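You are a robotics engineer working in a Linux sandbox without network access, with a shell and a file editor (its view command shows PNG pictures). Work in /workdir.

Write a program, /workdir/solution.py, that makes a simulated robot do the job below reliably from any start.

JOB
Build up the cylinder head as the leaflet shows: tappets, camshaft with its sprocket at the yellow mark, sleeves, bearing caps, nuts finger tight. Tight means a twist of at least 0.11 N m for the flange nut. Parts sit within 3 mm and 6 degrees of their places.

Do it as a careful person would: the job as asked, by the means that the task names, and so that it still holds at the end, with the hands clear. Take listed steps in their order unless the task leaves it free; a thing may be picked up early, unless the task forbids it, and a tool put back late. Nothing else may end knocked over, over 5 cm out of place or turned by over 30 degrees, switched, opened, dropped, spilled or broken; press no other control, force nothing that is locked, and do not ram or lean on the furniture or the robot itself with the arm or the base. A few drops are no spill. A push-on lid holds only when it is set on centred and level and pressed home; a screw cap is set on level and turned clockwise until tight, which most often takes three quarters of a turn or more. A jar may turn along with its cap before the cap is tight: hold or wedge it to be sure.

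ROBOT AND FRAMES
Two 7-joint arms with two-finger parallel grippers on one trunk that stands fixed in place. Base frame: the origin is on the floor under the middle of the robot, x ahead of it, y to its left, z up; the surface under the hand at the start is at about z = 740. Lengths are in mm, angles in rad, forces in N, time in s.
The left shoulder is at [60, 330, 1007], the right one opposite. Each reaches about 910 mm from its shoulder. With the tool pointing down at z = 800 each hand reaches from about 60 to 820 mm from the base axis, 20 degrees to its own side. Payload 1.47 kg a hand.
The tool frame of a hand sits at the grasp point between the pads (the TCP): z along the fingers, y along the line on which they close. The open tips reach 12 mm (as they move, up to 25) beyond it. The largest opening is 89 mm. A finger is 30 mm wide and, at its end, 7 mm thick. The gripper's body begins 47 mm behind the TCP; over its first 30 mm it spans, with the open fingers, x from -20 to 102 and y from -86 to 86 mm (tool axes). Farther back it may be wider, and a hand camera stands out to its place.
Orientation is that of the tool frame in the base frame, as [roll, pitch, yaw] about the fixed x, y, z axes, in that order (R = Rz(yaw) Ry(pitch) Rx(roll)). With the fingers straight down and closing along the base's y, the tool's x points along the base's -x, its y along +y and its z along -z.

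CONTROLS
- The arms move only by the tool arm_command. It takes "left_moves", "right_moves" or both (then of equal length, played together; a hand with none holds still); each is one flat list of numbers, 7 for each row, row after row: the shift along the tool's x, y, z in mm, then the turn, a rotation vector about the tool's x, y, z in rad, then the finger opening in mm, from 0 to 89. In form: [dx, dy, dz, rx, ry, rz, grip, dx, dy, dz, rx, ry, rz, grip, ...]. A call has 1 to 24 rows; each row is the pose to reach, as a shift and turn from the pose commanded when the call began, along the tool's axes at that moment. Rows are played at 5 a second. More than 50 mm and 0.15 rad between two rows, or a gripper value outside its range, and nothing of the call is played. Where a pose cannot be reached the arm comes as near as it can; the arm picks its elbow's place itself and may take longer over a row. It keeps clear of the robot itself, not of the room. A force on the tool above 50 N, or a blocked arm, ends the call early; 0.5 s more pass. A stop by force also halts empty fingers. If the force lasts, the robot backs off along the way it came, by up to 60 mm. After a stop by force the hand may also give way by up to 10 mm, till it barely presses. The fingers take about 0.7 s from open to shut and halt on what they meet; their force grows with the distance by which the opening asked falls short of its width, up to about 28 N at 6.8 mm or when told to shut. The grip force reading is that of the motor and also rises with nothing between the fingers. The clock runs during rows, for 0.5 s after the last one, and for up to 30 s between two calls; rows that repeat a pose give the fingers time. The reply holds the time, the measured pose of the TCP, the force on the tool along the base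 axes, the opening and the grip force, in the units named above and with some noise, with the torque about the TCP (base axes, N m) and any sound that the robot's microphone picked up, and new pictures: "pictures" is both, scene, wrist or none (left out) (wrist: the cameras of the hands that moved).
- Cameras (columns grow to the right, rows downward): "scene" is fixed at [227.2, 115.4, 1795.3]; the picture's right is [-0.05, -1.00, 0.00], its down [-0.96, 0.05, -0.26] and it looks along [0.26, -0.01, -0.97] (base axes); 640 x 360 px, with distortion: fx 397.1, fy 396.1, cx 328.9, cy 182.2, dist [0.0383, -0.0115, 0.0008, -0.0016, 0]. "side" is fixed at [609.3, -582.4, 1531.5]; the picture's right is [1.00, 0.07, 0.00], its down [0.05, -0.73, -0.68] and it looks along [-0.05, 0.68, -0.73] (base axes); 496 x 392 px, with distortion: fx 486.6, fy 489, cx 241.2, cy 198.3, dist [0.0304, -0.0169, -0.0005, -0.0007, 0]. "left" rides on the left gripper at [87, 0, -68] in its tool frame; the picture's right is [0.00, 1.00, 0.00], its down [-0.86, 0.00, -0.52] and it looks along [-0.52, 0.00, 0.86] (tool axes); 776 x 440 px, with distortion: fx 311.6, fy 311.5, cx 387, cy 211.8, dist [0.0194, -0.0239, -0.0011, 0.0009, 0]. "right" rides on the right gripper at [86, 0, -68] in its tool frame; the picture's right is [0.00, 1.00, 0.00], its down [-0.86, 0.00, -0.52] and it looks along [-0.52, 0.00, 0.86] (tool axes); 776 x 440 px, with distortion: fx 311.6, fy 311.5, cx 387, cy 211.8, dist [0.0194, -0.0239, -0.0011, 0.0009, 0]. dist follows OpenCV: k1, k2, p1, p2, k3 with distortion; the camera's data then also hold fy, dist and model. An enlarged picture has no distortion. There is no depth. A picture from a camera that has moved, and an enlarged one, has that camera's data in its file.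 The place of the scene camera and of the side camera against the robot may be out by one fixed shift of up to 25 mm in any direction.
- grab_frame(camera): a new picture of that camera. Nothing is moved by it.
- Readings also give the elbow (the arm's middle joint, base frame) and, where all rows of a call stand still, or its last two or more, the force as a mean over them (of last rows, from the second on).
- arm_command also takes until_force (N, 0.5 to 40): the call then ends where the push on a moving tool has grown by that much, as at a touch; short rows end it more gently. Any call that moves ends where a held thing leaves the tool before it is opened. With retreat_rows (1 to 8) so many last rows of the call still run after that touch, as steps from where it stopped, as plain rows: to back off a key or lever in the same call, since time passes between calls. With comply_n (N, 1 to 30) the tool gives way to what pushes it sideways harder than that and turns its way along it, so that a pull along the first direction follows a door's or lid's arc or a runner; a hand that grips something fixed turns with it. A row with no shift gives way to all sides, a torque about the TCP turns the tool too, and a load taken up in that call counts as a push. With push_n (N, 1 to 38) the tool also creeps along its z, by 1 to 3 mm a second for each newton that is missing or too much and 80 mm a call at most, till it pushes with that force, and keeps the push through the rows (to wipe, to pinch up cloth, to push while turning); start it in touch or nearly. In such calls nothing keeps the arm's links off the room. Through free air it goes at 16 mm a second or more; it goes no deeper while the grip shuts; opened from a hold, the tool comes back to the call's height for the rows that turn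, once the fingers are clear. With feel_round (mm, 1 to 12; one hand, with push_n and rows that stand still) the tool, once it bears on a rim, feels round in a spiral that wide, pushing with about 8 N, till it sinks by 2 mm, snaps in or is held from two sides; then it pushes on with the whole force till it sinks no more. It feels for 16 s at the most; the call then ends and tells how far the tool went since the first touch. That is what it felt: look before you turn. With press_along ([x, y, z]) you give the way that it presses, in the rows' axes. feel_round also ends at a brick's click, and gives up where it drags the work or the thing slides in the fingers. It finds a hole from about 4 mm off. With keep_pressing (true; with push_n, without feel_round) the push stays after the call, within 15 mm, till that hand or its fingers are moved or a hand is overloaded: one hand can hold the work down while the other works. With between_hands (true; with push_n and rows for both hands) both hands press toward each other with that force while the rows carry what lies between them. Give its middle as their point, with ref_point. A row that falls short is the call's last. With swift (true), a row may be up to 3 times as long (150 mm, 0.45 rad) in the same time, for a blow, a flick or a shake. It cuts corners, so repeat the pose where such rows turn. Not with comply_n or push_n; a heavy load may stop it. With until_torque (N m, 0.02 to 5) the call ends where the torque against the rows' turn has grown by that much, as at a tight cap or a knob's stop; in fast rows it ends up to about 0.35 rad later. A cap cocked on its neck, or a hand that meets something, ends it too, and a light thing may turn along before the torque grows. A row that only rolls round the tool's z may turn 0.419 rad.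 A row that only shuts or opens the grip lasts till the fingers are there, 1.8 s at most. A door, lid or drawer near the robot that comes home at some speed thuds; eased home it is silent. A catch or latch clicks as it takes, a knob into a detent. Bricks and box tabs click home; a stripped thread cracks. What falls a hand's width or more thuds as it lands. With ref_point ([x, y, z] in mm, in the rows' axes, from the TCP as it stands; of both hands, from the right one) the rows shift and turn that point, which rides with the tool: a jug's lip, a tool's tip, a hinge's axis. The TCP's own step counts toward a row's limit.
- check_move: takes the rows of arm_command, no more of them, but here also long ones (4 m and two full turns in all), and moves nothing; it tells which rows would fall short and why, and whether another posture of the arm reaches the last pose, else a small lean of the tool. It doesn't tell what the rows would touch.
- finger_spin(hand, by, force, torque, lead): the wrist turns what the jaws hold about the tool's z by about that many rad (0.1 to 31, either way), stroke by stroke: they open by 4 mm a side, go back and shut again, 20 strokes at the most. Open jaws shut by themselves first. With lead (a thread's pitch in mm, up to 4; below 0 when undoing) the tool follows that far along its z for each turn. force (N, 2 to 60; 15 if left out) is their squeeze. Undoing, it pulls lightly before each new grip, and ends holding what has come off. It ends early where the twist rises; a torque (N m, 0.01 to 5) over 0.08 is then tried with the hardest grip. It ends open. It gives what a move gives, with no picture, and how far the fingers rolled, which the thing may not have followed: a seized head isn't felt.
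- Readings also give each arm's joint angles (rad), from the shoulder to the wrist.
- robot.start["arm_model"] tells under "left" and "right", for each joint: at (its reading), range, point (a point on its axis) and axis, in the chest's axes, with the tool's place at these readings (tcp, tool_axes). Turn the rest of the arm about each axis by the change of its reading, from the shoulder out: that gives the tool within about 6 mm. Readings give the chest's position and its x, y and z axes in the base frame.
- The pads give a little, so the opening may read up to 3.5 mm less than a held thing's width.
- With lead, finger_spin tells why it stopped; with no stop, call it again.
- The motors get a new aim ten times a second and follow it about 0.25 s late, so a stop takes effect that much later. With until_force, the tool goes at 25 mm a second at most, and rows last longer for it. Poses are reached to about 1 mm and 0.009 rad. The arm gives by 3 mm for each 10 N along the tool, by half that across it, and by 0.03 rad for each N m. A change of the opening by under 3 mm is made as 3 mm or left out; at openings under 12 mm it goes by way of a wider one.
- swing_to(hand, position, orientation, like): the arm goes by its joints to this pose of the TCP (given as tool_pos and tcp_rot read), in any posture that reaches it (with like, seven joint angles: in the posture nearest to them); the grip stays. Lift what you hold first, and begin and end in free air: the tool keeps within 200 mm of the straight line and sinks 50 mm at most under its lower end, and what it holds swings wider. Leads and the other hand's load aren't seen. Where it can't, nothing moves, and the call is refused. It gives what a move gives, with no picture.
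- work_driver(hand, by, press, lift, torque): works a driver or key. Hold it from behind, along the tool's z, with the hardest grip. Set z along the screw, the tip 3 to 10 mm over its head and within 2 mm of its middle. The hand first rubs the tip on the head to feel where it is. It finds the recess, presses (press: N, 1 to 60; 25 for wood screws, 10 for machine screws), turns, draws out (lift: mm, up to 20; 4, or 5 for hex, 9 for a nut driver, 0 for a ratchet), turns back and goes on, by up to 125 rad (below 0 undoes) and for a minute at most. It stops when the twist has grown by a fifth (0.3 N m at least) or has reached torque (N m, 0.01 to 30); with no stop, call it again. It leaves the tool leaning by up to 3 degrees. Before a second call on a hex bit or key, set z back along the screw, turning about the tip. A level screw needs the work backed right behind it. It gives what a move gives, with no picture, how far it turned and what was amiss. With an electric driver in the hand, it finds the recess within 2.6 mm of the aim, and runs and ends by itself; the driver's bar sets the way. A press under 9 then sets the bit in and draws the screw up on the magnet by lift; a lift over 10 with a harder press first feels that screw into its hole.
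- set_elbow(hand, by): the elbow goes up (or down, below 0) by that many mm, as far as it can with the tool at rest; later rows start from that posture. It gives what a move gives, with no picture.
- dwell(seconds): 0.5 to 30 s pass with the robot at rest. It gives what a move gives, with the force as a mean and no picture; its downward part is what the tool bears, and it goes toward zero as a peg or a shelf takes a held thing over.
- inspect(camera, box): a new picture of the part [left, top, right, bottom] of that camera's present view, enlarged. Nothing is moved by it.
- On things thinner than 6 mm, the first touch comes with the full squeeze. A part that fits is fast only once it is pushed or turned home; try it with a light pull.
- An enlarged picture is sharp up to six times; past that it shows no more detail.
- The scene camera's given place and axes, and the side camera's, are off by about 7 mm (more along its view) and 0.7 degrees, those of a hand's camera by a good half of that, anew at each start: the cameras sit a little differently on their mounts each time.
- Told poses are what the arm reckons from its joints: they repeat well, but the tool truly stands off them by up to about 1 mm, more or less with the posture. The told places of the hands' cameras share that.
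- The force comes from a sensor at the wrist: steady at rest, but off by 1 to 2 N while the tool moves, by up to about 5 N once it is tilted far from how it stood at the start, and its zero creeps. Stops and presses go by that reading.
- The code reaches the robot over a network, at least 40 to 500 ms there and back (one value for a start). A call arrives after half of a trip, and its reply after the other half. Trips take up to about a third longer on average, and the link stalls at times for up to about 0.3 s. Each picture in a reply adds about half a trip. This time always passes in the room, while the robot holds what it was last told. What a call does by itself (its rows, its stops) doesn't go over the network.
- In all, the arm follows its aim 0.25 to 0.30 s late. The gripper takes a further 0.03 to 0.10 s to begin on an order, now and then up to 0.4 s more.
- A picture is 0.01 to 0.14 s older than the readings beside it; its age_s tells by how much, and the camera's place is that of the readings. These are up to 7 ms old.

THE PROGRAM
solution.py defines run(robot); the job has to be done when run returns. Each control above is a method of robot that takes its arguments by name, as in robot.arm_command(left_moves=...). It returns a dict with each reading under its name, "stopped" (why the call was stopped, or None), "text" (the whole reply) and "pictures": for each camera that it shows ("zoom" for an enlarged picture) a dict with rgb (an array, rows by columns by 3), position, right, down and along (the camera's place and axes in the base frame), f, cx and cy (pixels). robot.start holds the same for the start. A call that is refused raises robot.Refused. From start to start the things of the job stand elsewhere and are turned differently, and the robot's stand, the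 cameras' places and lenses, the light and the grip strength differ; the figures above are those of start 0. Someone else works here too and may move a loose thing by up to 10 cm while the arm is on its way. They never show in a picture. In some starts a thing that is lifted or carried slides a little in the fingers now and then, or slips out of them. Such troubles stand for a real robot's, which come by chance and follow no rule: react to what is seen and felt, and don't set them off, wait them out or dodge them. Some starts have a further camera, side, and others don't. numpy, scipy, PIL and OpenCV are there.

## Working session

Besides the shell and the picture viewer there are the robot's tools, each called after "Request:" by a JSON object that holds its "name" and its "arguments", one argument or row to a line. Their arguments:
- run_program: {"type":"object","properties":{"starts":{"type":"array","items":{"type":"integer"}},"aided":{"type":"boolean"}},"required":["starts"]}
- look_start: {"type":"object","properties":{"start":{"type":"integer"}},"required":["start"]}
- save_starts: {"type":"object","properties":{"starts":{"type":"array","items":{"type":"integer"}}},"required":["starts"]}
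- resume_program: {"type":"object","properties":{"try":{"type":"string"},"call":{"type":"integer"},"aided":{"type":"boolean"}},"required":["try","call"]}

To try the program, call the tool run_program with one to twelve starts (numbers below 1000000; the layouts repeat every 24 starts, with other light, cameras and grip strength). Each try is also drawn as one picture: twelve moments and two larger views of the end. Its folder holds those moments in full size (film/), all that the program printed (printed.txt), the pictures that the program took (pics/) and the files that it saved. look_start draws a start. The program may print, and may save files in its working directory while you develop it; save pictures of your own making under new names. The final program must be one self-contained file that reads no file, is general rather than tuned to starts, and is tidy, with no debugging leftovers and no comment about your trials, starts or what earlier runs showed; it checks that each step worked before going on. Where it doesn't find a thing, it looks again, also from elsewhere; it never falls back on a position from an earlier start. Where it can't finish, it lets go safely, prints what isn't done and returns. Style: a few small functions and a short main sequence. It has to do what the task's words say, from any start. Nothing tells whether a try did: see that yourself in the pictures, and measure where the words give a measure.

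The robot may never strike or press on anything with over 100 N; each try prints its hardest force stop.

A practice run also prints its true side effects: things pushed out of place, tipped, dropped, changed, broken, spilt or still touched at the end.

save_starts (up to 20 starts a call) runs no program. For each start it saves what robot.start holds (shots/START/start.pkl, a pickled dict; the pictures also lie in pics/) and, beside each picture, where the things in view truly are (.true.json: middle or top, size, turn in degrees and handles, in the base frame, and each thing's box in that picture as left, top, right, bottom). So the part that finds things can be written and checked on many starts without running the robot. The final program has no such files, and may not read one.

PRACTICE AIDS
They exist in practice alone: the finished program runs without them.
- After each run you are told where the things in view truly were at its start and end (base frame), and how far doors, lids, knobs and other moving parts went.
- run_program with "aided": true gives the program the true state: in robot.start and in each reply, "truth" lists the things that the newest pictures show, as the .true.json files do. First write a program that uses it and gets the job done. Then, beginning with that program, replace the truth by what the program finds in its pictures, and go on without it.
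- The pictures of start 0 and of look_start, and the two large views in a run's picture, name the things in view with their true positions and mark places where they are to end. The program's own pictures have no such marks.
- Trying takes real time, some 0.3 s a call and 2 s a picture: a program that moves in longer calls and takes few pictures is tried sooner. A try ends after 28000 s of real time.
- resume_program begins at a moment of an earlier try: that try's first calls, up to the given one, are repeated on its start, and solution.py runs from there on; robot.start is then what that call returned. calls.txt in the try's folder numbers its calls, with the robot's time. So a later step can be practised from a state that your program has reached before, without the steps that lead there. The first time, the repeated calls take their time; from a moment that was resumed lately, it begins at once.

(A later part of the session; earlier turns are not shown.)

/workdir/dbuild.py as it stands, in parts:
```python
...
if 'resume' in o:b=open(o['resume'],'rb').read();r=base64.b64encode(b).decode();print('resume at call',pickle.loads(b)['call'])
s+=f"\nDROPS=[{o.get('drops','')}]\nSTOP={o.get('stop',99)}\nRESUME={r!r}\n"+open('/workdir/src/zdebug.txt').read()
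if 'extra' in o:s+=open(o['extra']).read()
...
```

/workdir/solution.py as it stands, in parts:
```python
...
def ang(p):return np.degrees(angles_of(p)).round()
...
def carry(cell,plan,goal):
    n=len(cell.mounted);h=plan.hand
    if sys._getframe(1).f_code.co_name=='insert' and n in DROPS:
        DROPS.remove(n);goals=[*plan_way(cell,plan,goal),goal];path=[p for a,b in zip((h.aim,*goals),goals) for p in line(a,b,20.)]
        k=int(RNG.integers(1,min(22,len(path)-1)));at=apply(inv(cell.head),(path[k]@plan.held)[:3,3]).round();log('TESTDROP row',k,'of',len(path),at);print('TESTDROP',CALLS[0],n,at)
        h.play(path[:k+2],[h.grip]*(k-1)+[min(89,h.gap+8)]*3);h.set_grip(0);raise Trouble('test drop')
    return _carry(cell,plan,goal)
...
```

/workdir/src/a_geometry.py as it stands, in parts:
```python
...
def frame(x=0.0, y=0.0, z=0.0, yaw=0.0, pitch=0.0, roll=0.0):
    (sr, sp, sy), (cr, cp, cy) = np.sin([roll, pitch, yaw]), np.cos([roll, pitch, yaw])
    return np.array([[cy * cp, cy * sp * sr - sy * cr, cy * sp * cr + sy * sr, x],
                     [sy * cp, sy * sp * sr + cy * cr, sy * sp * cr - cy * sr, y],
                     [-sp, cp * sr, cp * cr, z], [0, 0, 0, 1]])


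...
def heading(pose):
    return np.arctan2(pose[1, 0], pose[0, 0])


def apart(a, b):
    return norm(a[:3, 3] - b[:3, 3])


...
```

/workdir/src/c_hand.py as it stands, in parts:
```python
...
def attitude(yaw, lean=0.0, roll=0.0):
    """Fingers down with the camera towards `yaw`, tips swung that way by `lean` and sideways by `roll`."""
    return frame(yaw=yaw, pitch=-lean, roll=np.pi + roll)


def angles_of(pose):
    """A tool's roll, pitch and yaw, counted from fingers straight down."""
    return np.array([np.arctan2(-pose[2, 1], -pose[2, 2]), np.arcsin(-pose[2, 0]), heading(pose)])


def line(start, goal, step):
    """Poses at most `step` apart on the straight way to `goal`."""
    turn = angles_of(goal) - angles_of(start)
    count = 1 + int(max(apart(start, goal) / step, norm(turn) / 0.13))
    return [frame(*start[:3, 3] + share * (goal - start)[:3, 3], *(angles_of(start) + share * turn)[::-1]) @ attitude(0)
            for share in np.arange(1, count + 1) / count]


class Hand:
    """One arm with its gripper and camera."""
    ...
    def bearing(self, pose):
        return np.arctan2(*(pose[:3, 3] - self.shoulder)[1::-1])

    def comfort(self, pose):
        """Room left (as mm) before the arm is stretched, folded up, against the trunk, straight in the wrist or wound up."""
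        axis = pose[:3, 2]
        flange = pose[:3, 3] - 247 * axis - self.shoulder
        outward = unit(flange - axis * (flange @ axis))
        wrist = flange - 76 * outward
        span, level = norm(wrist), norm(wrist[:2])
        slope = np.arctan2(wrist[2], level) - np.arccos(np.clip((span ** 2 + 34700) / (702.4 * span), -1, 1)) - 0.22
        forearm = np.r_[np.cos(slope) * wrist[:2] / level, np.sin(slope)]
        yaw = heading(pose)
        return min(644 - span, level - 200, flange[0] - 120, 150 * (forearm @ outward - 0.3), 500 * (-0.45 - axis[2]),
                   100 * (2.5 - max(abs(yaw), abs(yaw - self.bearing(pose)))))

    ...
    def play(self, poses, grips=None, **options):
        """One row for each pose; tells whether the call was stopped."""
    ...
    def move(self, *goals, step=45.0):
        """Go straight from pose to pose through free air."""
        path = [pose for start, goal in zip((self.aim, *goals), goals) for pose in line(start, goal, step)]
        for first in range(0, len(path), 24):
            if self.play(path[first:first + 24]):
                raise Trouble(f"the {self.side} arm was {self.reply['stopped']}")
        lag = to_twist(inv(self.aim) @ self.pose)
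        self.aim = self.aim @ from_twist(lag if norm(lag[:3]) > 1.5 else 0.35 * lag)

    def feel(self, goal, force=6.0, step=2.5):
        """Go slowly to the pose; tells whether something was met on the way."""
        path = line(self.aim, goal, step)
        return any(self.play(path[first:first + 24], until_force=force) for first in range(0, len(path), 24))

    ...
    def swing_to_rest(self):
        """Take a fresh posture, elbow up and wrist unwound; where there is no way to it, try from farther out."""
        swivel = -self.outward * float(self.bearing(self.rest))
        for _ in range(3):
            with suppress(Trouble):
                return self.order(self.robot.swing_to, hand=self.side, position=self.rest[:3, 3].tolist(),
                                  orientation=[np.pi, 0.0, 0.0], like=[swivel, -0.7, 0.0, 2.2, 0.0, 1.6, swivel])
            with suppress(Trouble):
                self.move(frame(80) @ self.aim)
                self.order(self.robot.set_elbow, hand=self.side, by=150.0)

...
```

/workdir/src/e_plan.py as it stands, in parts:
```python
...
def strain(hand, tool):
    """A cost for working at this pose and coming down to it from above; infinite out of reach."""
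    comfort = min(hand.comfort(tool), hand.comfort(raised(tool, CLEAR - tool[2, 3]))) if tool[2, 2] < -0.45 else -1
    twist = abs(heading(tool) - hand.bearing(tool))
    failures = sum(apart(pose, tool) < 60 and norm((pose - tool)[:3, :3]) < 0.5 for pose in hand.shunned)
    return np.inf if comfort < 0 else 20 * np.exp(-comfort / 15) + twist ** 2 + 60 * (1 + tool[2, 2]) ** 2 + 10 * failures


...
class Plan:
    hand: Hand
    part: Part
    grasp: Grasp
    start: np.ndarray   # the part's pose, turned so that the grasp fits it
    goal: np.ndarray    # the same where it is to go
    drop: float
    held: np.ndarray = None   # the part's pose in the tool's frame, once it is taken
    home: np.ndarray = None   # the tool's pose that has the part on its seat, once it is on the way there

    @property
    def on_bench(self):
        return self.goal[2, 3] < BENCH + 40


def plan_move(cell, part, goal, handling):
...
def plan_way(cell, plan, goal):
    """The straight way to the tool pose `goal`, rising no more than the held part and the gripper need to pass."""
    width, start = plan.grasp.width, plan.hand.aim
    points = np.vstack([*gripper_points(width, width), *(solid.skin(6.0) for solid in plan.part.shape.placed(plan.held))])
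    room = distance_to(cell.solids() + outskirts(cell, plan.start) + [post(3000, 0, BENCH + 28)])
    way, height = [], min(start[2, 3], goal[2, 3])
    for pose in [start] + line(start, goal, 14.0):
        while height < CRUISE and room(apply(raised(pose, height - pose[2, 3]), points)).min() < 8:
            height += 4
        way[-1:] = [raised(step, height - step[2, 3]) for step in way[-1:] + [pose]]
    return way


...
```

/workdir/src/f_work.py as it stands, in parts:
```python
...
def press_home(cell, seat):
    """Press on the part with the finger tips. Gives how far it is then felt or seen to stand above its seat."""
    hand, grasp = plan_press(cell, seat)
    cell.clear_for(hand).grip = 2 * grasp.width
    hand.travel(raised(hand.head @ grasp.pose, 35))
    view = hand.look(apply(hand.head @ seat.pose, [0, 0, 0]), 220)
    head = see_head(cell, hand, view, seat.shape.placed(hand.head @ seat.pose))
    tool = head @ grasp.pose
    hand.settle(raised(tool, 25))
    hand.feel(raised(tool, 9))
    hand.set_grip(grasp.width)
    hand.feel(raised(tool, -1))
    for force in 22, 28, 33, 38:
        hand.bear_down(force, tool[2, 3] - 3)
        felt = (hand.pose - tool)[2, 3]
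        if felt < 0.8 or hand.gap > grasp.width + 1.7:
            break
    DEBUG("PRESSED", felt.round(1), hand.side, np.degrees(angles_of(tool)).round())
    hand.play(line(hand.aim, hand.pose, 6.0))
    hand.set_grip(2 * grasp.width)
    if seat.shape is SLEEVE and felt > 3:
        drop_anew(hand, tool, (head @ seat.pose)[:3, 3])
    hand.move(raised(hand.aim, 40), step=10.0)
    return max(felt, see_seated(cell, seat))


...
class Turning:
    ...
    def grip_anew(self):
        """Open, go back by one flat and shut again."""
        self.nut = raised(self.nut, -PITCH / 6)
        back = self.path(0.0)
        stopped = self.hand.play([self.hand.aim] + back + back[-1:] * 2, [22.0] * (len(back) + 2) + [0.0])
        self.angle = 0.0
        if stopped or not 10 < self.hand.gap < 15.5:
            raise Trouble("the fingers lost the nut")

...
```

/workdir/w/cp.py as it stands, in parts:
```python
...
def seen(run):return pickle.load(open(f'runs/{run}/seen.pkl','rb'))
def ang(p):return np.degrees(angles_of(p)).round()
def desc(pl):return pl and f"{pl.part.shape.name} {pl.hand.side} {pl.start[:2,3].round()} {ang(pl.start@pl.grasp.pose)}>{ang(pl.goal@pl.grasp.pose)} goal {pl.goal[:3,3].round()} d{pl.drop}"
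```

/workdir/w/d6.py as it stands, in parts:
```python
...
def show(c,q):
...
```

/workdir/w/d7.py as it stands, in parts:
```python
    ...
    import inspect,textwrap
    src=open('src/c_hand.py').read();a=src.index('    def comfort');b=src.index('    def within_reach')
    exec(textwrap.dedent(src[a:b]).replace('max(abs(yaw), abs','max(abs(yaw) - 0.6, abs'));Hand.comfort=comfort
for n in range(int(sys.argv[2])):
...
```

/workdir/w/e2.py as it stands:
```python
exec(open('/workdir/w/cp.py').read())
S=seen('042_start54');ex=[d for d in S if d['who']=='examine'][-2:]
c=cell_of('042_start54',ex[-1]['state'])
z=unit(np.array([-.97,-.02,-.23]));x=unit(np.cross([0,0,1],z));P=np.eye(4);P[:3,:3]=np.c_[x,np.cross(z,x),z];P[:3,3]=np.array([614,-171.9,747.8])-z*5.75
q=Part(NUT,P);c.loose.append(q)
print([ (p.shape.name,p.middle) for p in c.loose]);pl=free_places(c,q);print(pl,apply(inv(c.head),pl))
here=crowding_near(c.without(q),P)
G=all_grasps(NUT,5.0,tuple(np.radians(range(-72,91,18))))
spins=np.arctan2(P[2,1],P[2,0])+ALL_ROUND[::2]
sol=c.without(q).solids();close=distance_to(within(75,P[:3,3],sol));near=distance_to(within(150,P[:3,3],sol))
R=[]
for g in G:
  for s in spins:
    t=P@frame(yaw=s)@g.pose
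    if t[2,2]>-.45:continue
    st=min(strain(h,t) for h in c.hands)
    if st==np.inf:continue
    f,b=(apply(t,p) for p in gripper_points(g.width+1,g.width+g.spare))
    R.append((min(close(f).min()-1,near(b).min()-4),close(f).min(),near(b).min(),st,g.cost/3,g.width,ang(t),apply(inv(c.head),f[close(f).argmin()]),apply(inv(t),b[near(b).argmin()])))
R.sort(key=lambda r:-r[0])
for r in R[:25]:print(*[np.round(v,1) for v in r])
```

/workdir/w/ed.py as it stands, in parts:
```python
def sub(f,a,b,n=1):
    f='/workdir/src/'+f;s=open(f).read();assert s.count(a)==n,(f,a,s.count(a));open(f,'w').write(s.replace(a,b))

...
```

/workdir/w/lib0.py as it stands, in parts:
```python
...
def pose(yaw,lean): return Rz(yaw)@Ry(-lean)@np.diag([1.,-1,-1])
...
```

```bash
cd /workdir && python3 - <<'E'
s=open('w/d7.py').read()
s=s.replace(".replace('max(abs(yaw), abs','max(abs(yaw) - 0.6, abs'))",".replace('2.5 - max(abs(yaw), abs','2.95 - max(abs(yaw) - 0.17, abs'))")
open('w/d7.py','w').write(s)
E
export OMP_NUM_THREADS=1; (timeout 560 python3 w/d7.py 1 30 > /tmp/a1.txt 2>&1 &) ; timeout 560 python3 w/d7.py 1 30 r > /tmp/a2.txt 2>&1; cut -c1-200 /tmp/a1.txt; echo; cut -c1-200 /tmp/a2.txt
```

```text
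11 nut (85, -95) z1 l w13 b2 [  0 -35  34]>[  0 -35  19] s11.0 d3 z1.0 t4
2 sle (76, -82) z1 NONE t33
17 sma (5, -104) z1 l w28 b0 [ 0 -8 10]>[  0  -8 -59] s11.0 d0 z1.0 t2
10 nut (141, -108) z-1 r w18 b3 [  0 -42  92]>[  0  34 -60] s11.0 d12 z-0.2 | r w18 b6 [  0 -55 -60]>[ 0 10  0] s11.0 d6 z0.8 t16
20 lar (114, -95) z0 l w28E b1 [ 0  2 -3]>[  0   3 -90] s11.0 d0 z0.0 | r w33 b1 [ 0 18  0]>[  0 -49 -80] s11.0 d0 z0.9 t31
16 nut (157, -102) z1 r w13 b1 [ 0  0 73]>[ 0  0 20] s11.0 d3 z1.0 t2
8 sle (54, -97) z0 l w16E b9 [  0 -31  38]>[  0 -12  30] s11.0 d4 z0.0 | r w12 b6 [  0 -56 -59]>[ 0 10 20] s11.0 d6 z-0.9 t32
21 sma (-109, -90) z1 l w28 b1 [0 0 2]>[  0   0 -19] s11.0 d0 z1.0 t0
15 nut (-53, -82) z-0 NONE t21
18 lar (-143, -85) z0 r w28E b1 [ 0 -7 -4]>[  0 -26 -30] s11.0 d0 z0.0 | l w33 b1 [   0  -41 -120]>[ 0 25 19] s11.0 d3 z0.9 t23
6 nut (96, -95) z-1 l w18 b3 [  0 -42  28]>[ 0 34 59] s11.0 d12 z-0.2 | l w18 b6 [  0 -55  59]>[ 0 10  0] s11.0 d6 z0.8 t15
19 sle (158, -89) z0 l w20E b6 [  0 -41  -7]>[  0 -41  12] s5.0 d8 z0.0 | r w12 b6 [  0 -56 138]>[ 0 10 40] s11.0 d6 z-0.9 t33
15 sma (-162, -104) z0 l w28 b6 [-22 -25 -25]>[ 0 40 59] s11.0 d6 z0.9 t1
3 nut (-81, -96) z-1 r w18 b3 [  0 -57 -24]>[ 0 11 59] s11.0 d8 z-0.4 | l w18 b6 [  0 -55  60]>[  0  10 -59] s11.0 d6 z0.8 t17
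15 lar (-96, -89) z1 l w33 b1 [0 0 5]>[  0   0 -19] s11.0 d0 z1.0 t4
21 nut (-130, -104) z-0 l w18 b6 [  0 -56 -83]>[ 0 10  0] s11.0 d6 z0.8 t1
22 sle (151, -92) z-1 r w12 b4 [ 0  3 82]>[ 0  2 19] s11.0 d3 z-1.0 t7
10 sma (-151, -90) z0 l w28 b8 [  0 -41  44]>[ 0 25 20] s11.0 d0 z0.9 t1
13 nut (-98, -103) z-0 r w16E b6 [ -3 -17  38]>[ -3 -26  -3] s5.0 d4 z-0.3 | l w18 b3 [  0   1 -95]>[   0    1 -120] s11.0 d4 z-0.2 | l w18 b6 [  0 -55  59]>[ 0 10 20] s11.0 d6 z0.8 t29
2 lar (-146, -106) z0 l w33 b7 [  0 -26 -70]>[   0   40 -120] s11.0 d0 z0.9 t1
19 nut (-79, -95) z1 l w13 b1 [  0 -25  30]>[  0 -25  59] s11.0 d3 z1.0 t4
8 sle (43, -100) z0 r w19E b7 [  0  33 133]>[ 0 33 73] s5.0 d4 z0.0 | l w12 b6 [  0 -56  37]>[ 0 10 40] s11.0 d6 z-0.9 t35
4 sma (94, -96) z-1 l w28 b3 [  0 -12   6]>[  0 -12 -93] s5.0 d0 z-1.0 | r w28 b1 [  0 -42 -53]>[  0  26 -60] s11.0 d4 z-0.4 | r w28 b1 [  0 -42 -60]>[  0  25 100] s11.0 d6 z0.9 t76
6 nut (-110, -85) z-0 r w16E b6 [  1 -40 -20]>[  3 -11  70] s5.0 d4 z-0.3 | r w18 b6 [  0 -55 -19]>[  0  10 -59] s11.0 d6 z0.8 t23
11 lar (163, -100) z0 r w28E b5 [  0 -16 101]>[ 0  3 29] s11.0 d0 z0.0 | r w33 b1 [  0 -41 -60]>[  0  25 -59] s11.0 d3 z0.9 t31
17 nut (-84, -104) z-1 r w18 b3 [  0 -41 -28]>[  0  34 -60] s11.0 d12 z-0.2 | r w18 b6 [  0 -55 -60]>[ 0 10 59] s11.0 d6 z0.8 t19
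1 sle (165, -89) z0 l w16E b9 [  0 -46  30]>[  0 -26  29] s11.0 d4 z0.0 | r w12 b6 [  0 -57 -60]>[ 0 10 40] s11.0 d6 z0.9 t26
2 sma (161, -101) z0 r w28E b0 [  0   3 -23]>[  0   3 -30] s11.0 d4 z0.0 | l w28 b1 [  0 -41  59]>[   0   25 -100] s11.0 d6 z0.9 t23
9 nut (-20, -89) z-0 r w12E b11 [-14   7 101]>[-13 -11 -27] s11.0 d4 z-0.2 | l w18 b6 [   0  -55 -120]>[  0  10 -40] s11.0 d6 z0.8 t19

11 nut (85, -95) z1 r w13 b1 [  0  12 154]>[ 0 12 20] s11.0 d3 z1.0 t5
2 sle (76, -82) z1 r w12 b1 [  0  12 171]>[ 0 12 40] s11.0 d3 z1.0 t7
17 sma (5, -104) z1 l w28 b0 [ 0 -8 10]>[  0  -8 -59] s11.0 d0 z1.0 t2
10 nut (141, -108) z-1 r w18 b3 [  0 -42  92]>[  0  34 -60] s11.0 d12 z-0.2 | r w18 b6 [  0 -55 -60]>[ 0 10  0] s11.0 d6 z0.8 t17
20 lar (114, -95) z0 l w28E b1 [ 0  2 -3]>[  0   3 -90] s11.0 d0 z0.0 | r w33 b1 [ 0 18  0]>[  0 -49 -80] s11.0 d0 z0.9 t37
16 nut (157, -102) z1 r w13 b1 [ 0  0 73]>[ 0  0 20] s11.0 d3 z1.0 t2
8 sle (54, -97) z0 l w16E b9 [  0 -31  38]>[  0 -12  30] s11.0 d4 z0.0 | r w12 b6 [  0 -56 -59]>[ 0 10 20] s11.0 d6 z-0.9 t35
21 sma (-109, -90) z1 l w28 b1 [0 0 2]>[  0   0 -19] s11.0 d0 z1.0 t1
15 nut (-53, -82) z-0 NONE t22
18 lar (-143, -85) z0 r w28E b1 [ 0 -7 -4]>[  0 -26 -30] s11.0 d0 z0.0 | l w33 b1 [   0  -41 -120]>[ 0 25 19] s11.0 d3 z0.9 t22
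6 nut (96, -95) z-1 l w18 b3 [  0 -42  28]>[ 0 34 59] s11.0 d12 z-0.2 | l w18 b6 [  0 -55  59]>[ 0 10  0] s11.0 d6 z0.8 t17
19 sle (158, -89) z0 r w16E b11 [   0    3 -151]>[ 0  3 30] s11.0 d0 z0.0 | r w12 b6 [  0 -57 119]>[ 0 10 39] s11.0 d6 z0.9 t29
15 sma (-162, -104) z0 l w28 b6 [-22 -25 -25]>[ 0 40 59] s11.0 d6 z0.9 t2
3 nut (-81, -96) z-1 r w18 b3 [  0 -57 -24]>[ 0 11 59] s11.0 d8 z-0.4 | l w18 b6 [  0 -55  60]>[  0  10 -59] s11.0 d6 z0.8 t19
15 lar (-96, -89) z1 l w33 b1 [0 0 5]>[  0   0 -19] s11.0 d0 z1.0 t5
21 nut (-130, -104) z-0 l w18 b6 [  0 -56 -83]>[ 0 10  0] s11.0 d6 z0.8 t1
22 sle (151, -92) z-1 r w12 b4 [ 0  3 82]>[ 0  2 19] s11.0 d3 z-1.0 t8
10 sma (-151, -90) z0 l w28 b8 [  0 -41  44]>[ 0 25 20] s11.0 d0 z0.9 t1
13 nut (-98, -103) z-0 r w16E b6 [ -3 -17  38]>[ -3 -26  -3] s5.0 d4 z-0.3 | l w18 b3 [  0   1 -95]>[   0    1 -120] s11.0 d4 z-0.2 | l w18 b6 [  0 -55  59]>[ 0 10 20] s11.0 d6 z0.8 t34
2 lar (-146, -106) z0 l w33 b7 [  0 -26 -70]>[   0   40 -120] s11.0 d0 z0.9 t1
19 nut (-79, -95) z1 l w13 b1 [  0 -25  30]>[   0  -25 -120] s11.0 d3 z1.0 t4
8 sle (43, -100) z0 l w16E b11 [   0    3 -172]>[ 0  3 30] s11.0 d0 z0.0 | r w12 b6 [  0 -56 -59]>[ 0 10 20] s11.0 d6 z-0.9 t31
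4 sma (94, -96) z-1 l w28 b7 [   0   18 -173]>[  0 -50  59] s11.0 d12 z-0.4 | l w28 b1 [   0  -42 -120]>[ 0 25 19] s11.0 d6 z0.9 t38
6 nut (-110, -85) z-0 r w16E b3 [  0   1 159]>[ -3 -26  -7] s5.0 d8 z-0.3 | r w18 b3 [  0 -10  80]>[  0 -10  59] s11.0 d4 z-0.2 | l w18 b6 [  0 -55  59]>[ 0 10  0] s11.0 d6 z0.8 t39
11 lar (163, -100) z0 r w28E b5 [  0 -16 101]>[ 0  3 29] s11.0 d0 z0.0 | r w33 b1 [  0 -41 -60]>[  0  25 -59] s11.0 d3 z0.9 t37
17 nut (-84, -104) z-1 r w18 b3 [  0 -41 -28]>[  0  34 -60] s11.0 d12 z-0.2 | r w18 b6 [  0 -55 -60]>[ 0 10 59] s11.0 d6 z0.8 t20
1 sle (165, -89) z0 l w16E b9 [  0 -46  30]>[  0 -26  29] s11.0 d4 z0.0 | r w12 b6 [  0 -57 -60]>[ 0 10 40] s11.0 d6 z0.9 t30
2 sma (161, -101) z0 r w28E b0 [  0   3 -23]>[  0   3 -30] s11.0 d4 z0.0 | l w28 b1 [  0 -41  59]>[   0   25 -100] s11.0 d6 z0.9 t26
9 nut (-20, -89) z-0 l w18 b3 [   0    2 -165]>[  0   1 -59] s11.0 d4 z-0.2 | r w18 b6 [  0 -55 119]>[ 0 10 39] s11.0 d6 z0.8 t20
6 lar (-81, -90) z-1 l w33 b2 [   0   18 -166]>[   0  -50 -120] s11.0 d8 z-0.4 | l w33 b1 [  0 -42  60]>[ 0 25  0] s11.0 d3 z0.9 t36
```

```bash
cd /workdir; for r in runs/03[037]_* runs/042_*; do grep -H "left the tool\|not in the fingers\|missed the" $r/log.txt | grep TROUBLE | cut -c1-120 | while read l; do echo "$l"; n=$(echo "$l" | sed 's/.*\[\([0-9]*\)\].*/\1/'); awk -v n=$n '{c=substr($1,2)+0} c>=n && c<n+60 && (/EXAMINE/ && !/None/ || /PICK/) {print "     " substr($0,1,170)}' $r/log.txt | head -4; done; done
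```

```text
runs/030_start12/log.txt:[322] TROUBLE in pick the right arm was stopped in row 3 (right hand): the held thing left the
     [330] EXAMINE bearing cap [610. 230. 750.] -> (array([609.1, 230.7, 749.6]), array([-0.01,  0.  ,  1.  ])) 0.85 [([609.0, 230.0, 751.0], 0), ([818.0, 204.0, 750.0], 0)] t
     [332] PICK bearing cap right at [609.15 230.65] [ -0. -30.   6.] -> [-50.   0.] [ -0. -30.  -5.] drop 6 comfort 29 45 t 817
     [350] PICK bearing cap left at [818.17 204.91] [ -0. -30. -59.] -> [50.  0.] [ -0. -30.  -5.] drop 6 comfort 28 33 t 870
runs/030_start12/log.txt:[359] TROUBLE in insert the left arm was stopped in row 7 (left hand): the held thing left the
     [382] EXAMINE bearing cap [817. 167. 750.] -> (array([800.9, 178.7, 749.7]), array([0.  , 0.01, 1.  ])) 0.83 [([744.0, 10.0, 861.0], 0), ([801.0, 178.0, 751.0], 0)] t 964
     [384] PICK bearing cap left at [800.83 178.64] [ -0. -25. -40.] -> [50.  0.] [ -0. -25.  -5.] drop 6 comfort 32 16 t 979
     [404] PICK nut left at [ 531.07 -203.36] [ -0. -30. -97.] -> [-50.  26.] [ -0. -30.   5.] drop 0 comfort 34 35 t 1091
runs/030_start16/log.txt:[125] TROUBLE in pick the left arm was stopped in row 3 (left hand): the held thing left the to
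     [133] EXAMINE large tappet [449. -90. 754.] -> (array([442.1, -91.4, 753.3]), array([-0.01, -0.02,  1.  ])) 0.85 [([696.0, -54.0, 815.0], 0), ([442.0, -91.0, 754.0], 0), 
     [135] PICK large tappet left at [442.17 -91.15] [  1. -16.  25.] -> [-81.   0.] [ -0. -15. -74.] drop 8 comfort 48 49 t 381
     [153] PICK small tappet left at [432.75 -29.28] [ -0. -15.  40.] -> [-119.    0.] [ -0. -15. -54.] drop 5 comfort 46 59 t 422
runs/030_start16/log.txt:[651] TROUBLE in insert the right arm was stopped in row 7 (right hand): the held thing left th
     [666] EXAMINE nut [ 603. -267.  746.] -> (array([ 614.3, -258.4,  747.2]), array([-0.15,  0.97, -0.2 ])) 0.88 [([724.0, -25.0, 877.0], 0), ([717.0, -124.0, 877.0], 0), ([
     [668] PICK nut right at [ 615.17 -263.93] [ -2.  21. -82.] -> [ 186. -169.] [ -0.  18. -10.] drop 0 comfort 64 81 t 1947
     [683] EXAMINE nut [ 509. -246.  748.] -> (array([ 509.8, -246.5,  749.4]), array([-0.97,  0.22, -0.12])) 0.90 [([724.0, -25.0, 877.0], 0), ([717.0, -124.0, 877.0], 0), ([
     [685] PICK nut right at [ 515.34 -247.76] [ -9.  11. -16.] -> [ 184. -169.] [-0.  3. 10.] drop 0 comfort 74 42 t 2000
runs/033_start33/log.txt:[117] TROUBLE in insert the left arm was stopped in row 10 (left hand): the held thing left the
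     [129] EXAMINE large tappet [517.  99. 750.] -> (array([515.1,  99.3, 756.5]), array([-0.56,  0.83,  0.  ])) 0.85 [] t 413
     [131] PICK large tappet right at [522.96  87.69] [ -0. -42. -56.] -> [   8. -187.] [ -0.  25. 100.] drop 3 comfort 42 56 t 434
     [150] EXAMINE large tappet [520.  47. 759.] -> (array([520.3,  55.1, 754.2]), array([0.01, 0.01, 1.  ])) 0.99 [] t 498
     [152] PICK large tappet left at [520.21  54.98] [ -1.   0. -33.] -> [-81.   0.] [ -0.  -0. -84.] drop 5 comfort 52 57 t 527
runs/033_start39/log.txt:[118] TROUBLE in pick the fingers missed the large tappet
     [140] EXAMINE large tappet [ 568. -133.  750.] -> (array([ 570.6, -126. ,  754.1]), array([ 0.01, -0.  ,  1.  ])) 0.99 [] t 462
     [142] PICK large tappet left at [ 570.5  -125.95] [ -0.  -8. -65.] -> [-81.  -0.] [ -0.  -8. -86.] drop 5 comfort 64 44 t 501
     [160] PICK small tappet left at [496.73 255.48] [  -0.   -8. -100.] -> [-119.   -0.] [ -0.  -8. -76.] drop 5 comfort 35 60 t 550
runs/033_start44/log.txt:[141] TROUBLE in insert the left arm was stopped in row 21 (left hand): the held thing left the
     [157] EXAMINE large tappet [407. -31. 750.] -> (array([397.7, -27.5, 754.2]), array([-0.01,  0.01,  1.  ])) 0.99 [] t 590
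     [159] PICK large tappet left at [ 288.57 -288.48] [ -0.  -8. -70.] -> [-81.   0.] [ -0.  -8. -90.] drop 5 comfort 53 52 t 613
runs/037_start35/log.txt:[124] TROUBLE in insert the left arm was stopped in row 5 (left hand): the held thing left the
     [130] EXAMINE large tappet [495. 101. 754.] -> (array([498.8, 107.5, 754.2]), array([0.01, 0.01, 1.  ])) 0.99 [] t 492
     [132] PICK large tappet left at [498.71 107.38] [ -1.   0. -13.] -> [-81.   0.] [ -0.  -0. -91.] drop 5 comfort 43 50 t 526
     [152] PICK small tappet left at [489.84 260.4 ] [ -0.  -0. -10.] -> [-119.    0.] [ -0.  -0. -81.] drop 5 comfort 33 60 t 592
     [172] PICK large tappet right at [ 493.49 -235.43] [ -0.  -8. -80.] -> [119.   0.] [-0. -8. 69.] drop 5 comfort 36 72 t 664
runs/042_start42/log.txt:[203] TROUBLE in insert the right arm was stopped in row 10 (right hand): the held thing left t
     [209] EXAMINE large tappet [ 540. -419.  754.] -> (array([ 550.2, -427.3,  754.1]), array([0.01, 0.01, 1.  ])) 0.98 [] t 976
     [211] PICK large tappet right at [ 550.1  -427.44] [ -1.  -0. -41.] -> [119.  -0.] [-0. -0. 69.] drop 5 comfort 45 82 t 1005
     [231] PICK camshaft right at [555.8  -79.79] [-8. -0. 89.] -> [ 0. -0.] [-8. -0. 89.] drop 0 comfort 30 72 t 1078
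runs/042_start45/log.txt:[292] TROUBLE in insert the right arm was stopped in row 11 (right hand): the held thing left t
     [306] EXAMINE sleeve [578. 139. 750.] -> (array([579.9, 137.6, 746. ]), array([-0.7 , -0.72,  0.01])) 0.95 [] t 1161
     [308] PICK sleeve left at [585.49 143.35] [ -0. -41.  46.] -> [-194. -160.] [-0. 25. 20.] drop 6 comfort 23 80 t 1186
     [325] EXAMINE sleeve [572. 202. 750.] -> (array([579.1, 204.6, 748.3]), array([ 0.05, -0.01, -1.  ])) 1.00 [] t 1256
     [327] PICK sleeve right at [579.44 204.49] [ -2. -22.  21.] -> [ 50. -26.] [ -0. -20.   3.] drop 8 comfort 40 56 t 1281
runs/042_start46/log.txt:[510] TROUBLE in pick the fingers missed the nut
     [526] EXAMINE nut [743.  62. 808.] -> (array([726. ,  40.1, 810.9]), array([-1.  , -0.02,  0.  ])) 0.52 [] t 2310
     [540] EXAMINE nut [ 689. -388.  750.] -> (array([ 693.3, -395. ,  745.8]), array([ 0., -0.,  1.])) 0.87 [] t 2384
     [542] PICK nut right at [ 691.65 -254.21] [ -0. -30.  83.] -> [50. 26.] [ -0. -30.  46.] drop 0 comfort 60 44 t 2405
runs/042_start54/log.txt:[682] TROUBLE in insert the right arm was stopped in row 19 (right hand): the held thing left t
     [698] EXAMINE nut [ 612. -162.  750.] -> (array([ 614. , -171.9,  747.8]), array([-0.97, -0.02, -0.23])) 0.82 [] t 3336
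runs/042_start63/log.txt:[276] TROUBLE in insert the right arm was stopped in row 11 (right hand): the held thing left t
     [290] EXAMINE sleeve [536. 164. 750.] -> (array([537.6, 161.1, 746.1]), array([-0.38,  0.92,  0.02])) 0.89 [] t 1182
     [292] PICK sleeve left at [540.65 153.75] [  0.   4. -68.] -> [-182. -169.] [ 0.  3. 60.] drop 4 comfort 51 41 t 1247
     [310] EXAMINE sleeve [538. 243. 746.] -> (array([540.2, 243.3, 746. ]), array([-0.51, -0.86,  0.  ])) 0.92 [] t 1330
     [312] PICK sleeve left at [544.23 250.18] [ -0. -57.  59.] -> [-176. -171.] [-0. 10. 20.] drop 6 comfort 29 67 t 1361
```

```bash
cd /workdir && cat w/ed.py && grep -n "line(" src/*.py src/zdebug.txt | grep -v outline && python3 - <<'E'
exec(open('/workdir/w/ed.py').read())
sub('c_hand.py','''def line(start, goal, step):
    """Poses at most `step` apart on the straight way to `goal`."""
    turn = angles_of(goal) - angles_of(start)
    count = 1 + int(max(apart(start, goal) / step, norm(turn) / 0.13))
    return [frame(*start[:3, 3] + share * (goal - start)[:3, 3], *(angles_of(start) + share * turn)[::-1]) @ attitude(0)
            for share in np.arange(1, count + 1) / count]


''','')
sub('c_hand.py','''def angles_of(pose):
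    """A tool's roll, pitch and yaw, counted from fingers straight down."""
    return np.array([np.arctan2(-pose[2, 1], -pose[2, 2]), np.arcsin(-pose[2, 0]), heading(pose)])


''','')
sub('c_hand.py','''    def comfort(self, pose):''','''    def winding(self, pose):
        """How far the wrist is turned from having the camera face away from the shoulder."""
        return heading(frame(yaw=-self.bearing(pose)) @ pose)

    def line(self, start, goal, step):
        """Poses at most `step` apart on the straight way to `goal`."""
        first, last = (np.array([*pose[:3, 3], self.bearing(pose) + self.winding(pose), np.arcsin(-pose[2, 0]),
                                 np.arctan2(-pose[2, 1], -pose[2, 2])]) for pose in (start, goal))
        count = 1 + int(max(apart(start, goal) / step, norm((last - first)[3:]) / 0.13))
        return [frame(*values) @ attitude(0) for values in np.linspace(first, last, count + 1)[1:]]

    def comfort(self, pose):''')
sub('c_hand.py','''        yaw = heading(pose)
''','')
sub('c_hand.py','100 * (2.5 - max(abs(yaw), abs(yaw - self.bearing(pose)))))','100 * (2.85 - abs(self.winding(pose))))')
sub('c_hand.py','for pose in line(start, goal, step)]','for pose in self.line(start, goal, step)]')
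sub('c_hand.py','path = line(self.aim, goal, step)','path = self.line(self.aim, goal, step)')
sub('c_hand.py','self.move(frame(80) @ self.aim)','self.play([frame(ahead) @ self.aim for ahead in (40, 80)])')
sub('e_plan.py','[start] + line(start, goal, 14.0)','[start] + plan.hand.line(start, goal, 14.0)')
sub('f_work.py','hand.play(line(hand.aim','hand.play(hand.line(hand.aim')
sub('e_plan.py','''    twist = abs(heading(tool) - hand.bearing(tool))
''','''    twist = hand.winding(tool) ** 2 + 25 * (max(abs(hand.winding(tool)), abs(heading(tool))) > 2.3)
''')
sub('e_plan.py','+ twist ** 2 + 60','+ twist + 60')
sub('zdebug.txt','def ang(p)','def angles_of(pose):return np.array([np.arctan2(-pose[2, 1], -pose[2, 2]), np.arcsin(-pose[2, 0]), heading(pose)])\ndef ang(p)')
sub('zdebug.txt','for p in line(a,b,20.)','for p in h.line(a,b,20.)')
E
grep -n "heading(" src/f_work.py; cat w/plan1.py; cat w/d8.py
```

```text
def sub(f,a,b,n=1):
    f='/workdir/src/'+f;s=open(f).read();assert s.count(a)==n,(f,a,s.count(a));open(f,'w').write(s.replace(a,b))

def cut(f,a,b,new):
    f='/workdir/src/'+f;s=open(f).read();i=s.index(a);j=s.index(b,i) if b else len(s);open(f,'w').write(s[:i]+new+s[j:])
src/c_hand.py:17:def line(start, goal, step):
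src/c_hand.py:87:        path = [pose for start, goal in zip((self.aim, *goals), goals) for pose in line(start, goal, step)]
src/c_hand.py:96:        path = line(self.aim, goal, step)
src/e_plan.py:269:    for pose in [start] + line(start, goal, 14.0):
src/f_work.py:190:    hand.play(line(hand.aim, hand.pose, 6.0))
src/zdebug.txt:106:        DROPS.remove(n);goals=[*plan_way(cell,plan,goal),goal];path=[p for a,b in zip((h.aim,*goals),goals) for p in line(a,b,20.)]
210:        self.angle = heading(plan.home) - heading(self.hand.aim)
221:        self.angle = -heading(inv(self.nut) @ self.hand.aim @ inv(self.grasp))
import sys,time,pickle,glob;sys.path.insert(0,'w')
for f in sorted(glob.glob('src/[a-z]_*.py')):exec(open(f).read())
import layouts
np.set_printoptions(precision=1,suppress=True,linewidth=170)
NAME={'small tappet':SMALL_TAPPET,'large tappet':LARGE_TAPPET,'dowel sleeve':SLEEVE,'bearing cap':CAP,'flange nut':NUT,'camshaft':CAMSHAFT}
class R:pass
def make(s):
    r=R();r.start=pickle.load(open(f'shots/{s}/start.pkl','rb'));c=Cell(r)
    for t in layouts.things(s):
        if t['name'] in NAME:
            p=frame(*t['centre'][:2],BENCH,np.radians(t['yaw']))
            if t['name']=='camshaft':p=p@frame(-15.5,0,34);c.rest=[x.moved(p) for x in CAMSHAFT_REST];yaw=t['yaw']
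            if t['name']=='flange nut':p=p@frame(yaw=np.pi/6)
            c.note(Part(NAME[t['name']],p))
    c.head=frame(*layouts.HC[s],BENCH,np.radians(-90+(yaw+90)*.6));return c if s!=22 else (setattr(c,'head',frame(766.7,-19.2,BENCH,np.radians(-93.9))) or c)
def search_for(*a):pass
if __name__=='__main__':
  for s in map(int,sys.argv[1:]):
    c=make(s);row=[];t=time.time()
    for seat in SEATS:
        for leg in range(4):
            try:pl=choose(c,seat)
            except Trouble as e:
                row.append(seat.shape.name[:3]+':NONE('+str(e)[-8:]+')');ps=[p for p in c.loose if p.shape is seat.shape]
                if ps:c.loose.remove(ps[0])
                break
            cost=plan_move(c,pl.part,pl.goal if pl.on_bench else c.head@seat.pose,HANDLING[pl.part.shape])[0]
            a,b=[np.degrees(angles_of(x@pl.grasp.pose)) for x in(pl.start,pl.goal)];c.loose.remove(pl.part)
            pl.held=inv(pl.grasp.pose);pl.hand.aim=raised(pl.start@pl.grasp.pose,20);way=plan_way(c,pl,raised(pl.goal,25 if pl.on_bench else HANDLING[seat.shape].entry+10)@pl.grasp.pose)
            W='[%s k%.0f]'%(' '.join('%.0f'%((way[int(k*(len(way)-1))]@pl.held)[2,3]-BENCH) for k in(0,.33,.66,1)),min(map(pl.hand.comfort,way)))
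            row.append(f"{chr(42)*int(pl.on_bench)}{pl.part.shape.name[:2]}:{pl.hand.side[0]}{max(abs(a[:2])):.0f}d{pl.drop}c{cost:.0f}")
            if not pl.on_bench:
                if seat.shape is SLEEVE:
                    g=plan_press(c,seat)[1];row[-1]+='P'+('NONE' if g is None else '%.0f'%np.degrees(angles_of(g.pose)[1]))
                break
            c.loose.append(Part(pl.part.shape,pl.goal))
        c.mounted.append(seat)
    print(s,' '.join(row),'t%.0f'%(time.time()-t),flush=True)
exec(open('/workdir/w/eng.py').read())
def search_for(*a):pass
for k in sorted(runs)[int(sys.argv[1])::2]:
    c=cp(runs[k],0);c.mounted=SEATS[:11];c.loose=[p for p in c.loose if p.shape is NUT];row=[]
    for seat in SEATS[11:]:
        for leg in range(3):
            try:pl=choose(c,seat)
            except Trouble:row.append('NONE');break
            tool=pl.start@pl.grasp.pose;pts=np.vstack([apply(tool,p) for p in gripper_points(14,24)])
            room=distance_to([s.moved(c.head) for s in ENGINE])(pts).min()
            row.append(f"{'*'*int(pl.on_bench)}{apply(inv(c.head),pl.part.middle)[:2].astype(int)}{pl.hand.side[0]}{ang(tool)[1:].astype(int)} e{room:.0f}");c.loose.remove(pl.part)
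            if not pl.on_bench:break
            c.loose.append(Part(NUT,pl.goal))
        c.mounted=c.mounted+[seat]
    print(k,' | '.join(row),flush=True)
```

```bash
cd /workdir && python3 - <<'E'
exec(open('/workdir/w/ed.py').read())
sub('f_work.py','''        self.angle = heading(plan.home) - heading(self.hand.aim)
''','''
    @property
    def angle(self):
        return -heading(inv(self.nut) @ self.hand.aim @ inv(self.grasp))
''')
sub('f_work.py','''        self.angle = -heading(inv(self.nut) @ self.hand.aim @ inv(self.grasp))
''','')
sub('f_work.py','''        self.angle = 0.0
''','')
s=open('w/plan1.py').read()
s=s.replace("import layouts\n","import layouts\ndef angles_of(pose):return np.array([np.arctan2(-pose[2, 1], -pose[2, 2]), np.arcsin(-pose[2, 0]), heading(pose)])\n")
open('w/plan1.py','w').write(s)
E
cat > w/e3.py <<'E'
exec(open('/workdir/w/e2.py').read().split("print([ (p")[0])
sys.argv=['',0];exec(open('w/d6.py').read().split("for n in range")[0].split('\n',1)[1])
c.loose.remove(q);print(show(c,q))
E
export OMP_NUM_THREADS=1; python3 w/e3.py;  (timeout 480 python3 w/d6.py 11 40 > /tmp/a1.txt 2>&1 &) ; timeout 480 python3 w/d6.py 12 40 > /tmp/a2.txt 2>&1; cut -c1-170 /tmp/a1.txt /tmp/a2.txt
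```

```text
NONE t31
3 nut (199, -51) z-0 r w18 b6 [  0 -56 141]>[ 0 10 59] s11.0 d6 z0.8 t2
18 sle (-273, -158) z-1 l w12 b4 [  0   2 -20]>[  0   2 -40] s11.0 d3 z-1.0 t10
20 bea (-222, 59) z-1 r w72 b3 [  0 -57 -23]>[ 0 11 59] s11.0 d4 z-0.4 | l w72 b3 [  0 -42  60]>[  0  25 -59] s11.0 d6 z0.9 t10
0 nut (188, -7) z-1 r w18 b4 [  0  33 -83]>[  0 -35 119] s11.0 d12 z-0.4 | r w18 b6 [  0 -55 -60]>[ 0 10 59] s11.0 d6 z0.8 t25
2 nut (194, -25) z-0 r w18 b7 [  0  33 -51]>[  0  34 -60] s11.0 d4 z-0.2 | r w18 b6 [  0 -55 -60]>[  0  10 -19] s11.0 d6 z0.8 t24
1 sle (-204, -159) z0 r w12 b6 [  0 -56  -1]>[  0  10 -59] s11.0 d6 z-0.9 t3
4 bea (-202, -28) z-1 l w72 b3 [   0  -41 -122]>[ 0 26 59] s11.0 d8 z-0.4 | l w72 b3 [  0 -42  60]>[  0  25 -60] s11.0 d6 z0.9 t10
23 nut (185, -32) z-0 r w12E b9 [ 25 -54  42]>[13  2 30] s11.0 d8 z-0.2 | r w18 b6 [  0 -55 119]>[  0  10 -20] s11.0 d6 z0.8 t25
0 nut (124, -37) z-1 NONE t40
3 sle (-196, -145) z-1 l w12 b4 [  0   2 -13]>[  0   3 -20] s11.0 d3 z-1.0 t11
1 bea (-293, -49) z0 l w72 b3 [  0 -41 -65]>[ 0 25  0] s11.0 d6 z0.9 t1
12 nut (132, 40) z-0 NONE t37
16 nut (112, -30) z-0 NONE t46
4 sle (-149, -95) z0 r w12 b6 [  0 -56 -14]>[  0  10 -60] s11.0 d6 z-0.9 t3
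8 bea (-271, 5) z-1 r w72 b8 [  0 -27  17]>[  0  41 119] s11.0 d12 z-0.4 | r w72 b3 [  0 -42 120]>[  0  25 119] s11.0 d6 z0.9 t12
17 nut (7, 29) z-0 NONE t60
11 nut (91, -115) z-0 l w12E b11 [ 15 -11   1]>[ 13 -11  27] s11.0 d4 z-0.2 | r w18 b6 [  0 -55 119]>[ 0 10 39] s11.0 d6 z0.8 t30
12 sle (-96, -30) z-1 r w12 b3 [  0 -56 -29]>[  0 -56 -49] s5.0 d8 z-1.0 t57
19 bea (-203, -3) z0 l w72 b3 [   0  -41 -119]>[ 0 25  0] s11.0 d6 z0.9 t1
18 nut (216, -36) z-0 r w12E b11 [ 14   2 -61]>[13  2 30] s11.0 d0 z-0.2 | r w18 b6 [  0 -55 119]>[ 0 10 39] s11.0 d6 z0.8 t38
9 nut (20, 28) z-0 NONE t36
14 nut (259, -27) z-0 r w18 b3 [ 0  2 13]>[  0   1 -59] s11.0 d4 z-0.2 | r w18 b6 [  0 -55 119]>[  0  10 -20] s11.0 d6 z0.8 t25
8 sle (-270, -131) z0 r w12 b6 [  0 -56 -10]>[ 0 10  0] s11.0 d6 z-0.9 t3
20 bea (-211, -55) z-1 r w20 b2 [  0   2 109]>[ 0  2 49] s5.0 d4 z-1.0 | r w72 b3 [  0 -42 -40]>[ 0 26 59] s11.0 d8 z-0.4 | l w72 b3 [  0 -42  60]>[  0  25 -59] s11.0 d6 
13 nut (196, -43) z-0 l w18 b6 [  0 -56   7]>[ 0 10 80] s11.0 d6 z0.8 t1
17 nut (204, -17) z-0 r w18 b6 [  0 -56  92]>[ 0 10 59] s11.0 d6 z0.8 t2
2 sle (-18, -38) z0 NONE t66
1 bea (-230, -76) z-1 r w72 b3 [  0 -42   4]>[  0  26 -59] s11.0 d8 z-0.4 | r w72 b3 [  0 -42 -60]>[  0  25 -19] s11.0 d6 z0.9 t10
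14 nut (18, -34) z-0 r w12E b11 [ 16  22 179]>[ 17  31 -16] s5.0 d8 z-0.3 | l w18 b3 [   0    1 -116]>[  0   1 -59] s11.0 d4 z-0.2 | r w18 b6 [  0 -55 119]>[  0  10 -20] 
20 nut (136, -125) z-0 l w18 b4 [  0   2 -72]>[  0   1 -59] s11.0 d4 z-0.2 | r w18 b6 [  0 -55 119]>[ 0 10 59] s11.0 d6 z0.8 t24
6 sle (-198, -235) z-1 l w12 b4 [  0   3 -22]>[  0   2 -19] s11.0 d3 z-1.0 t10
6 bea (-257, -100) z-1 l w72 b2 [ 0 18 11]>[   0  -50 -120] s11.0 d12 z-0.4 | l w72 b3 [  0 -42  60]>[ 0 25  0] s11.0 d6 z0.9 t11
18 nut (274, -25) z-0 r w18 b5 [ 0  2 13]>[ 0  1 59] s11.0 d4 z-0.2 | l w18 b6 [   0  -55 -120]>[  0  10 -40] s11.0 d6 z0.8 t31
11 nut (209, 12) z-0 r w18 b4 [  0  17 -51]>[ 0 16 59] s11.0 d4 z-0.2 | l w18 b6 [   0  -55 -120]>[ 0 10 39] s11.0 d6 z0.8 t27
15 sle (-103, -95) z0 l w12 b8 [   0    3 -163]>[ 0  3 59] s11.0 d4 z0.0 | l w12 b6 [  0 -57  59]>[  0  10 -19] s11.0 d6 z0.9 t36
12 bea (-184, -93) z0 l w72 b2 [0 3 1]>[ 0  3 59] s11.0 d4 z0.0 | l w72 b3 [   0  -41 -120]>[ 0 25 19] s11.0 d6 z0.9 t11
10 nut (233, 4) z-0 r w18 b4 [  0   3 -87]>[  0   4 -60] s11.0 d4 z-0.2 | r w18 b6 [  0 -55 -60]>[ 0 10  0] s11.0 d6 z0.8 t23
21 nut (214, 20) z-0 r w12E b11 [ 15 -16  26]>[13  2 30] s11.0 d0 z-0.2 | r w18 b6 [  0 -55 119]>[ 0 10 59] s11.0 d6 z0.8 t21
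19 sle (-184, -168) z0 l w12 b6 [  0 -57  37]>[ 0 10  0] s11.0 d6 z0.9 t3
10 bea (-268, -104) z-1 l w72 b4 [ 0 33 33]>[   0  -35 -120] s11.0 d12 z-0.4 | l w72 b3 [  0 -42  60]>[ 0 25 39] s11.0 d6 z0.9 t10
17 nut (-4, 33) z-0 NONE t60
```

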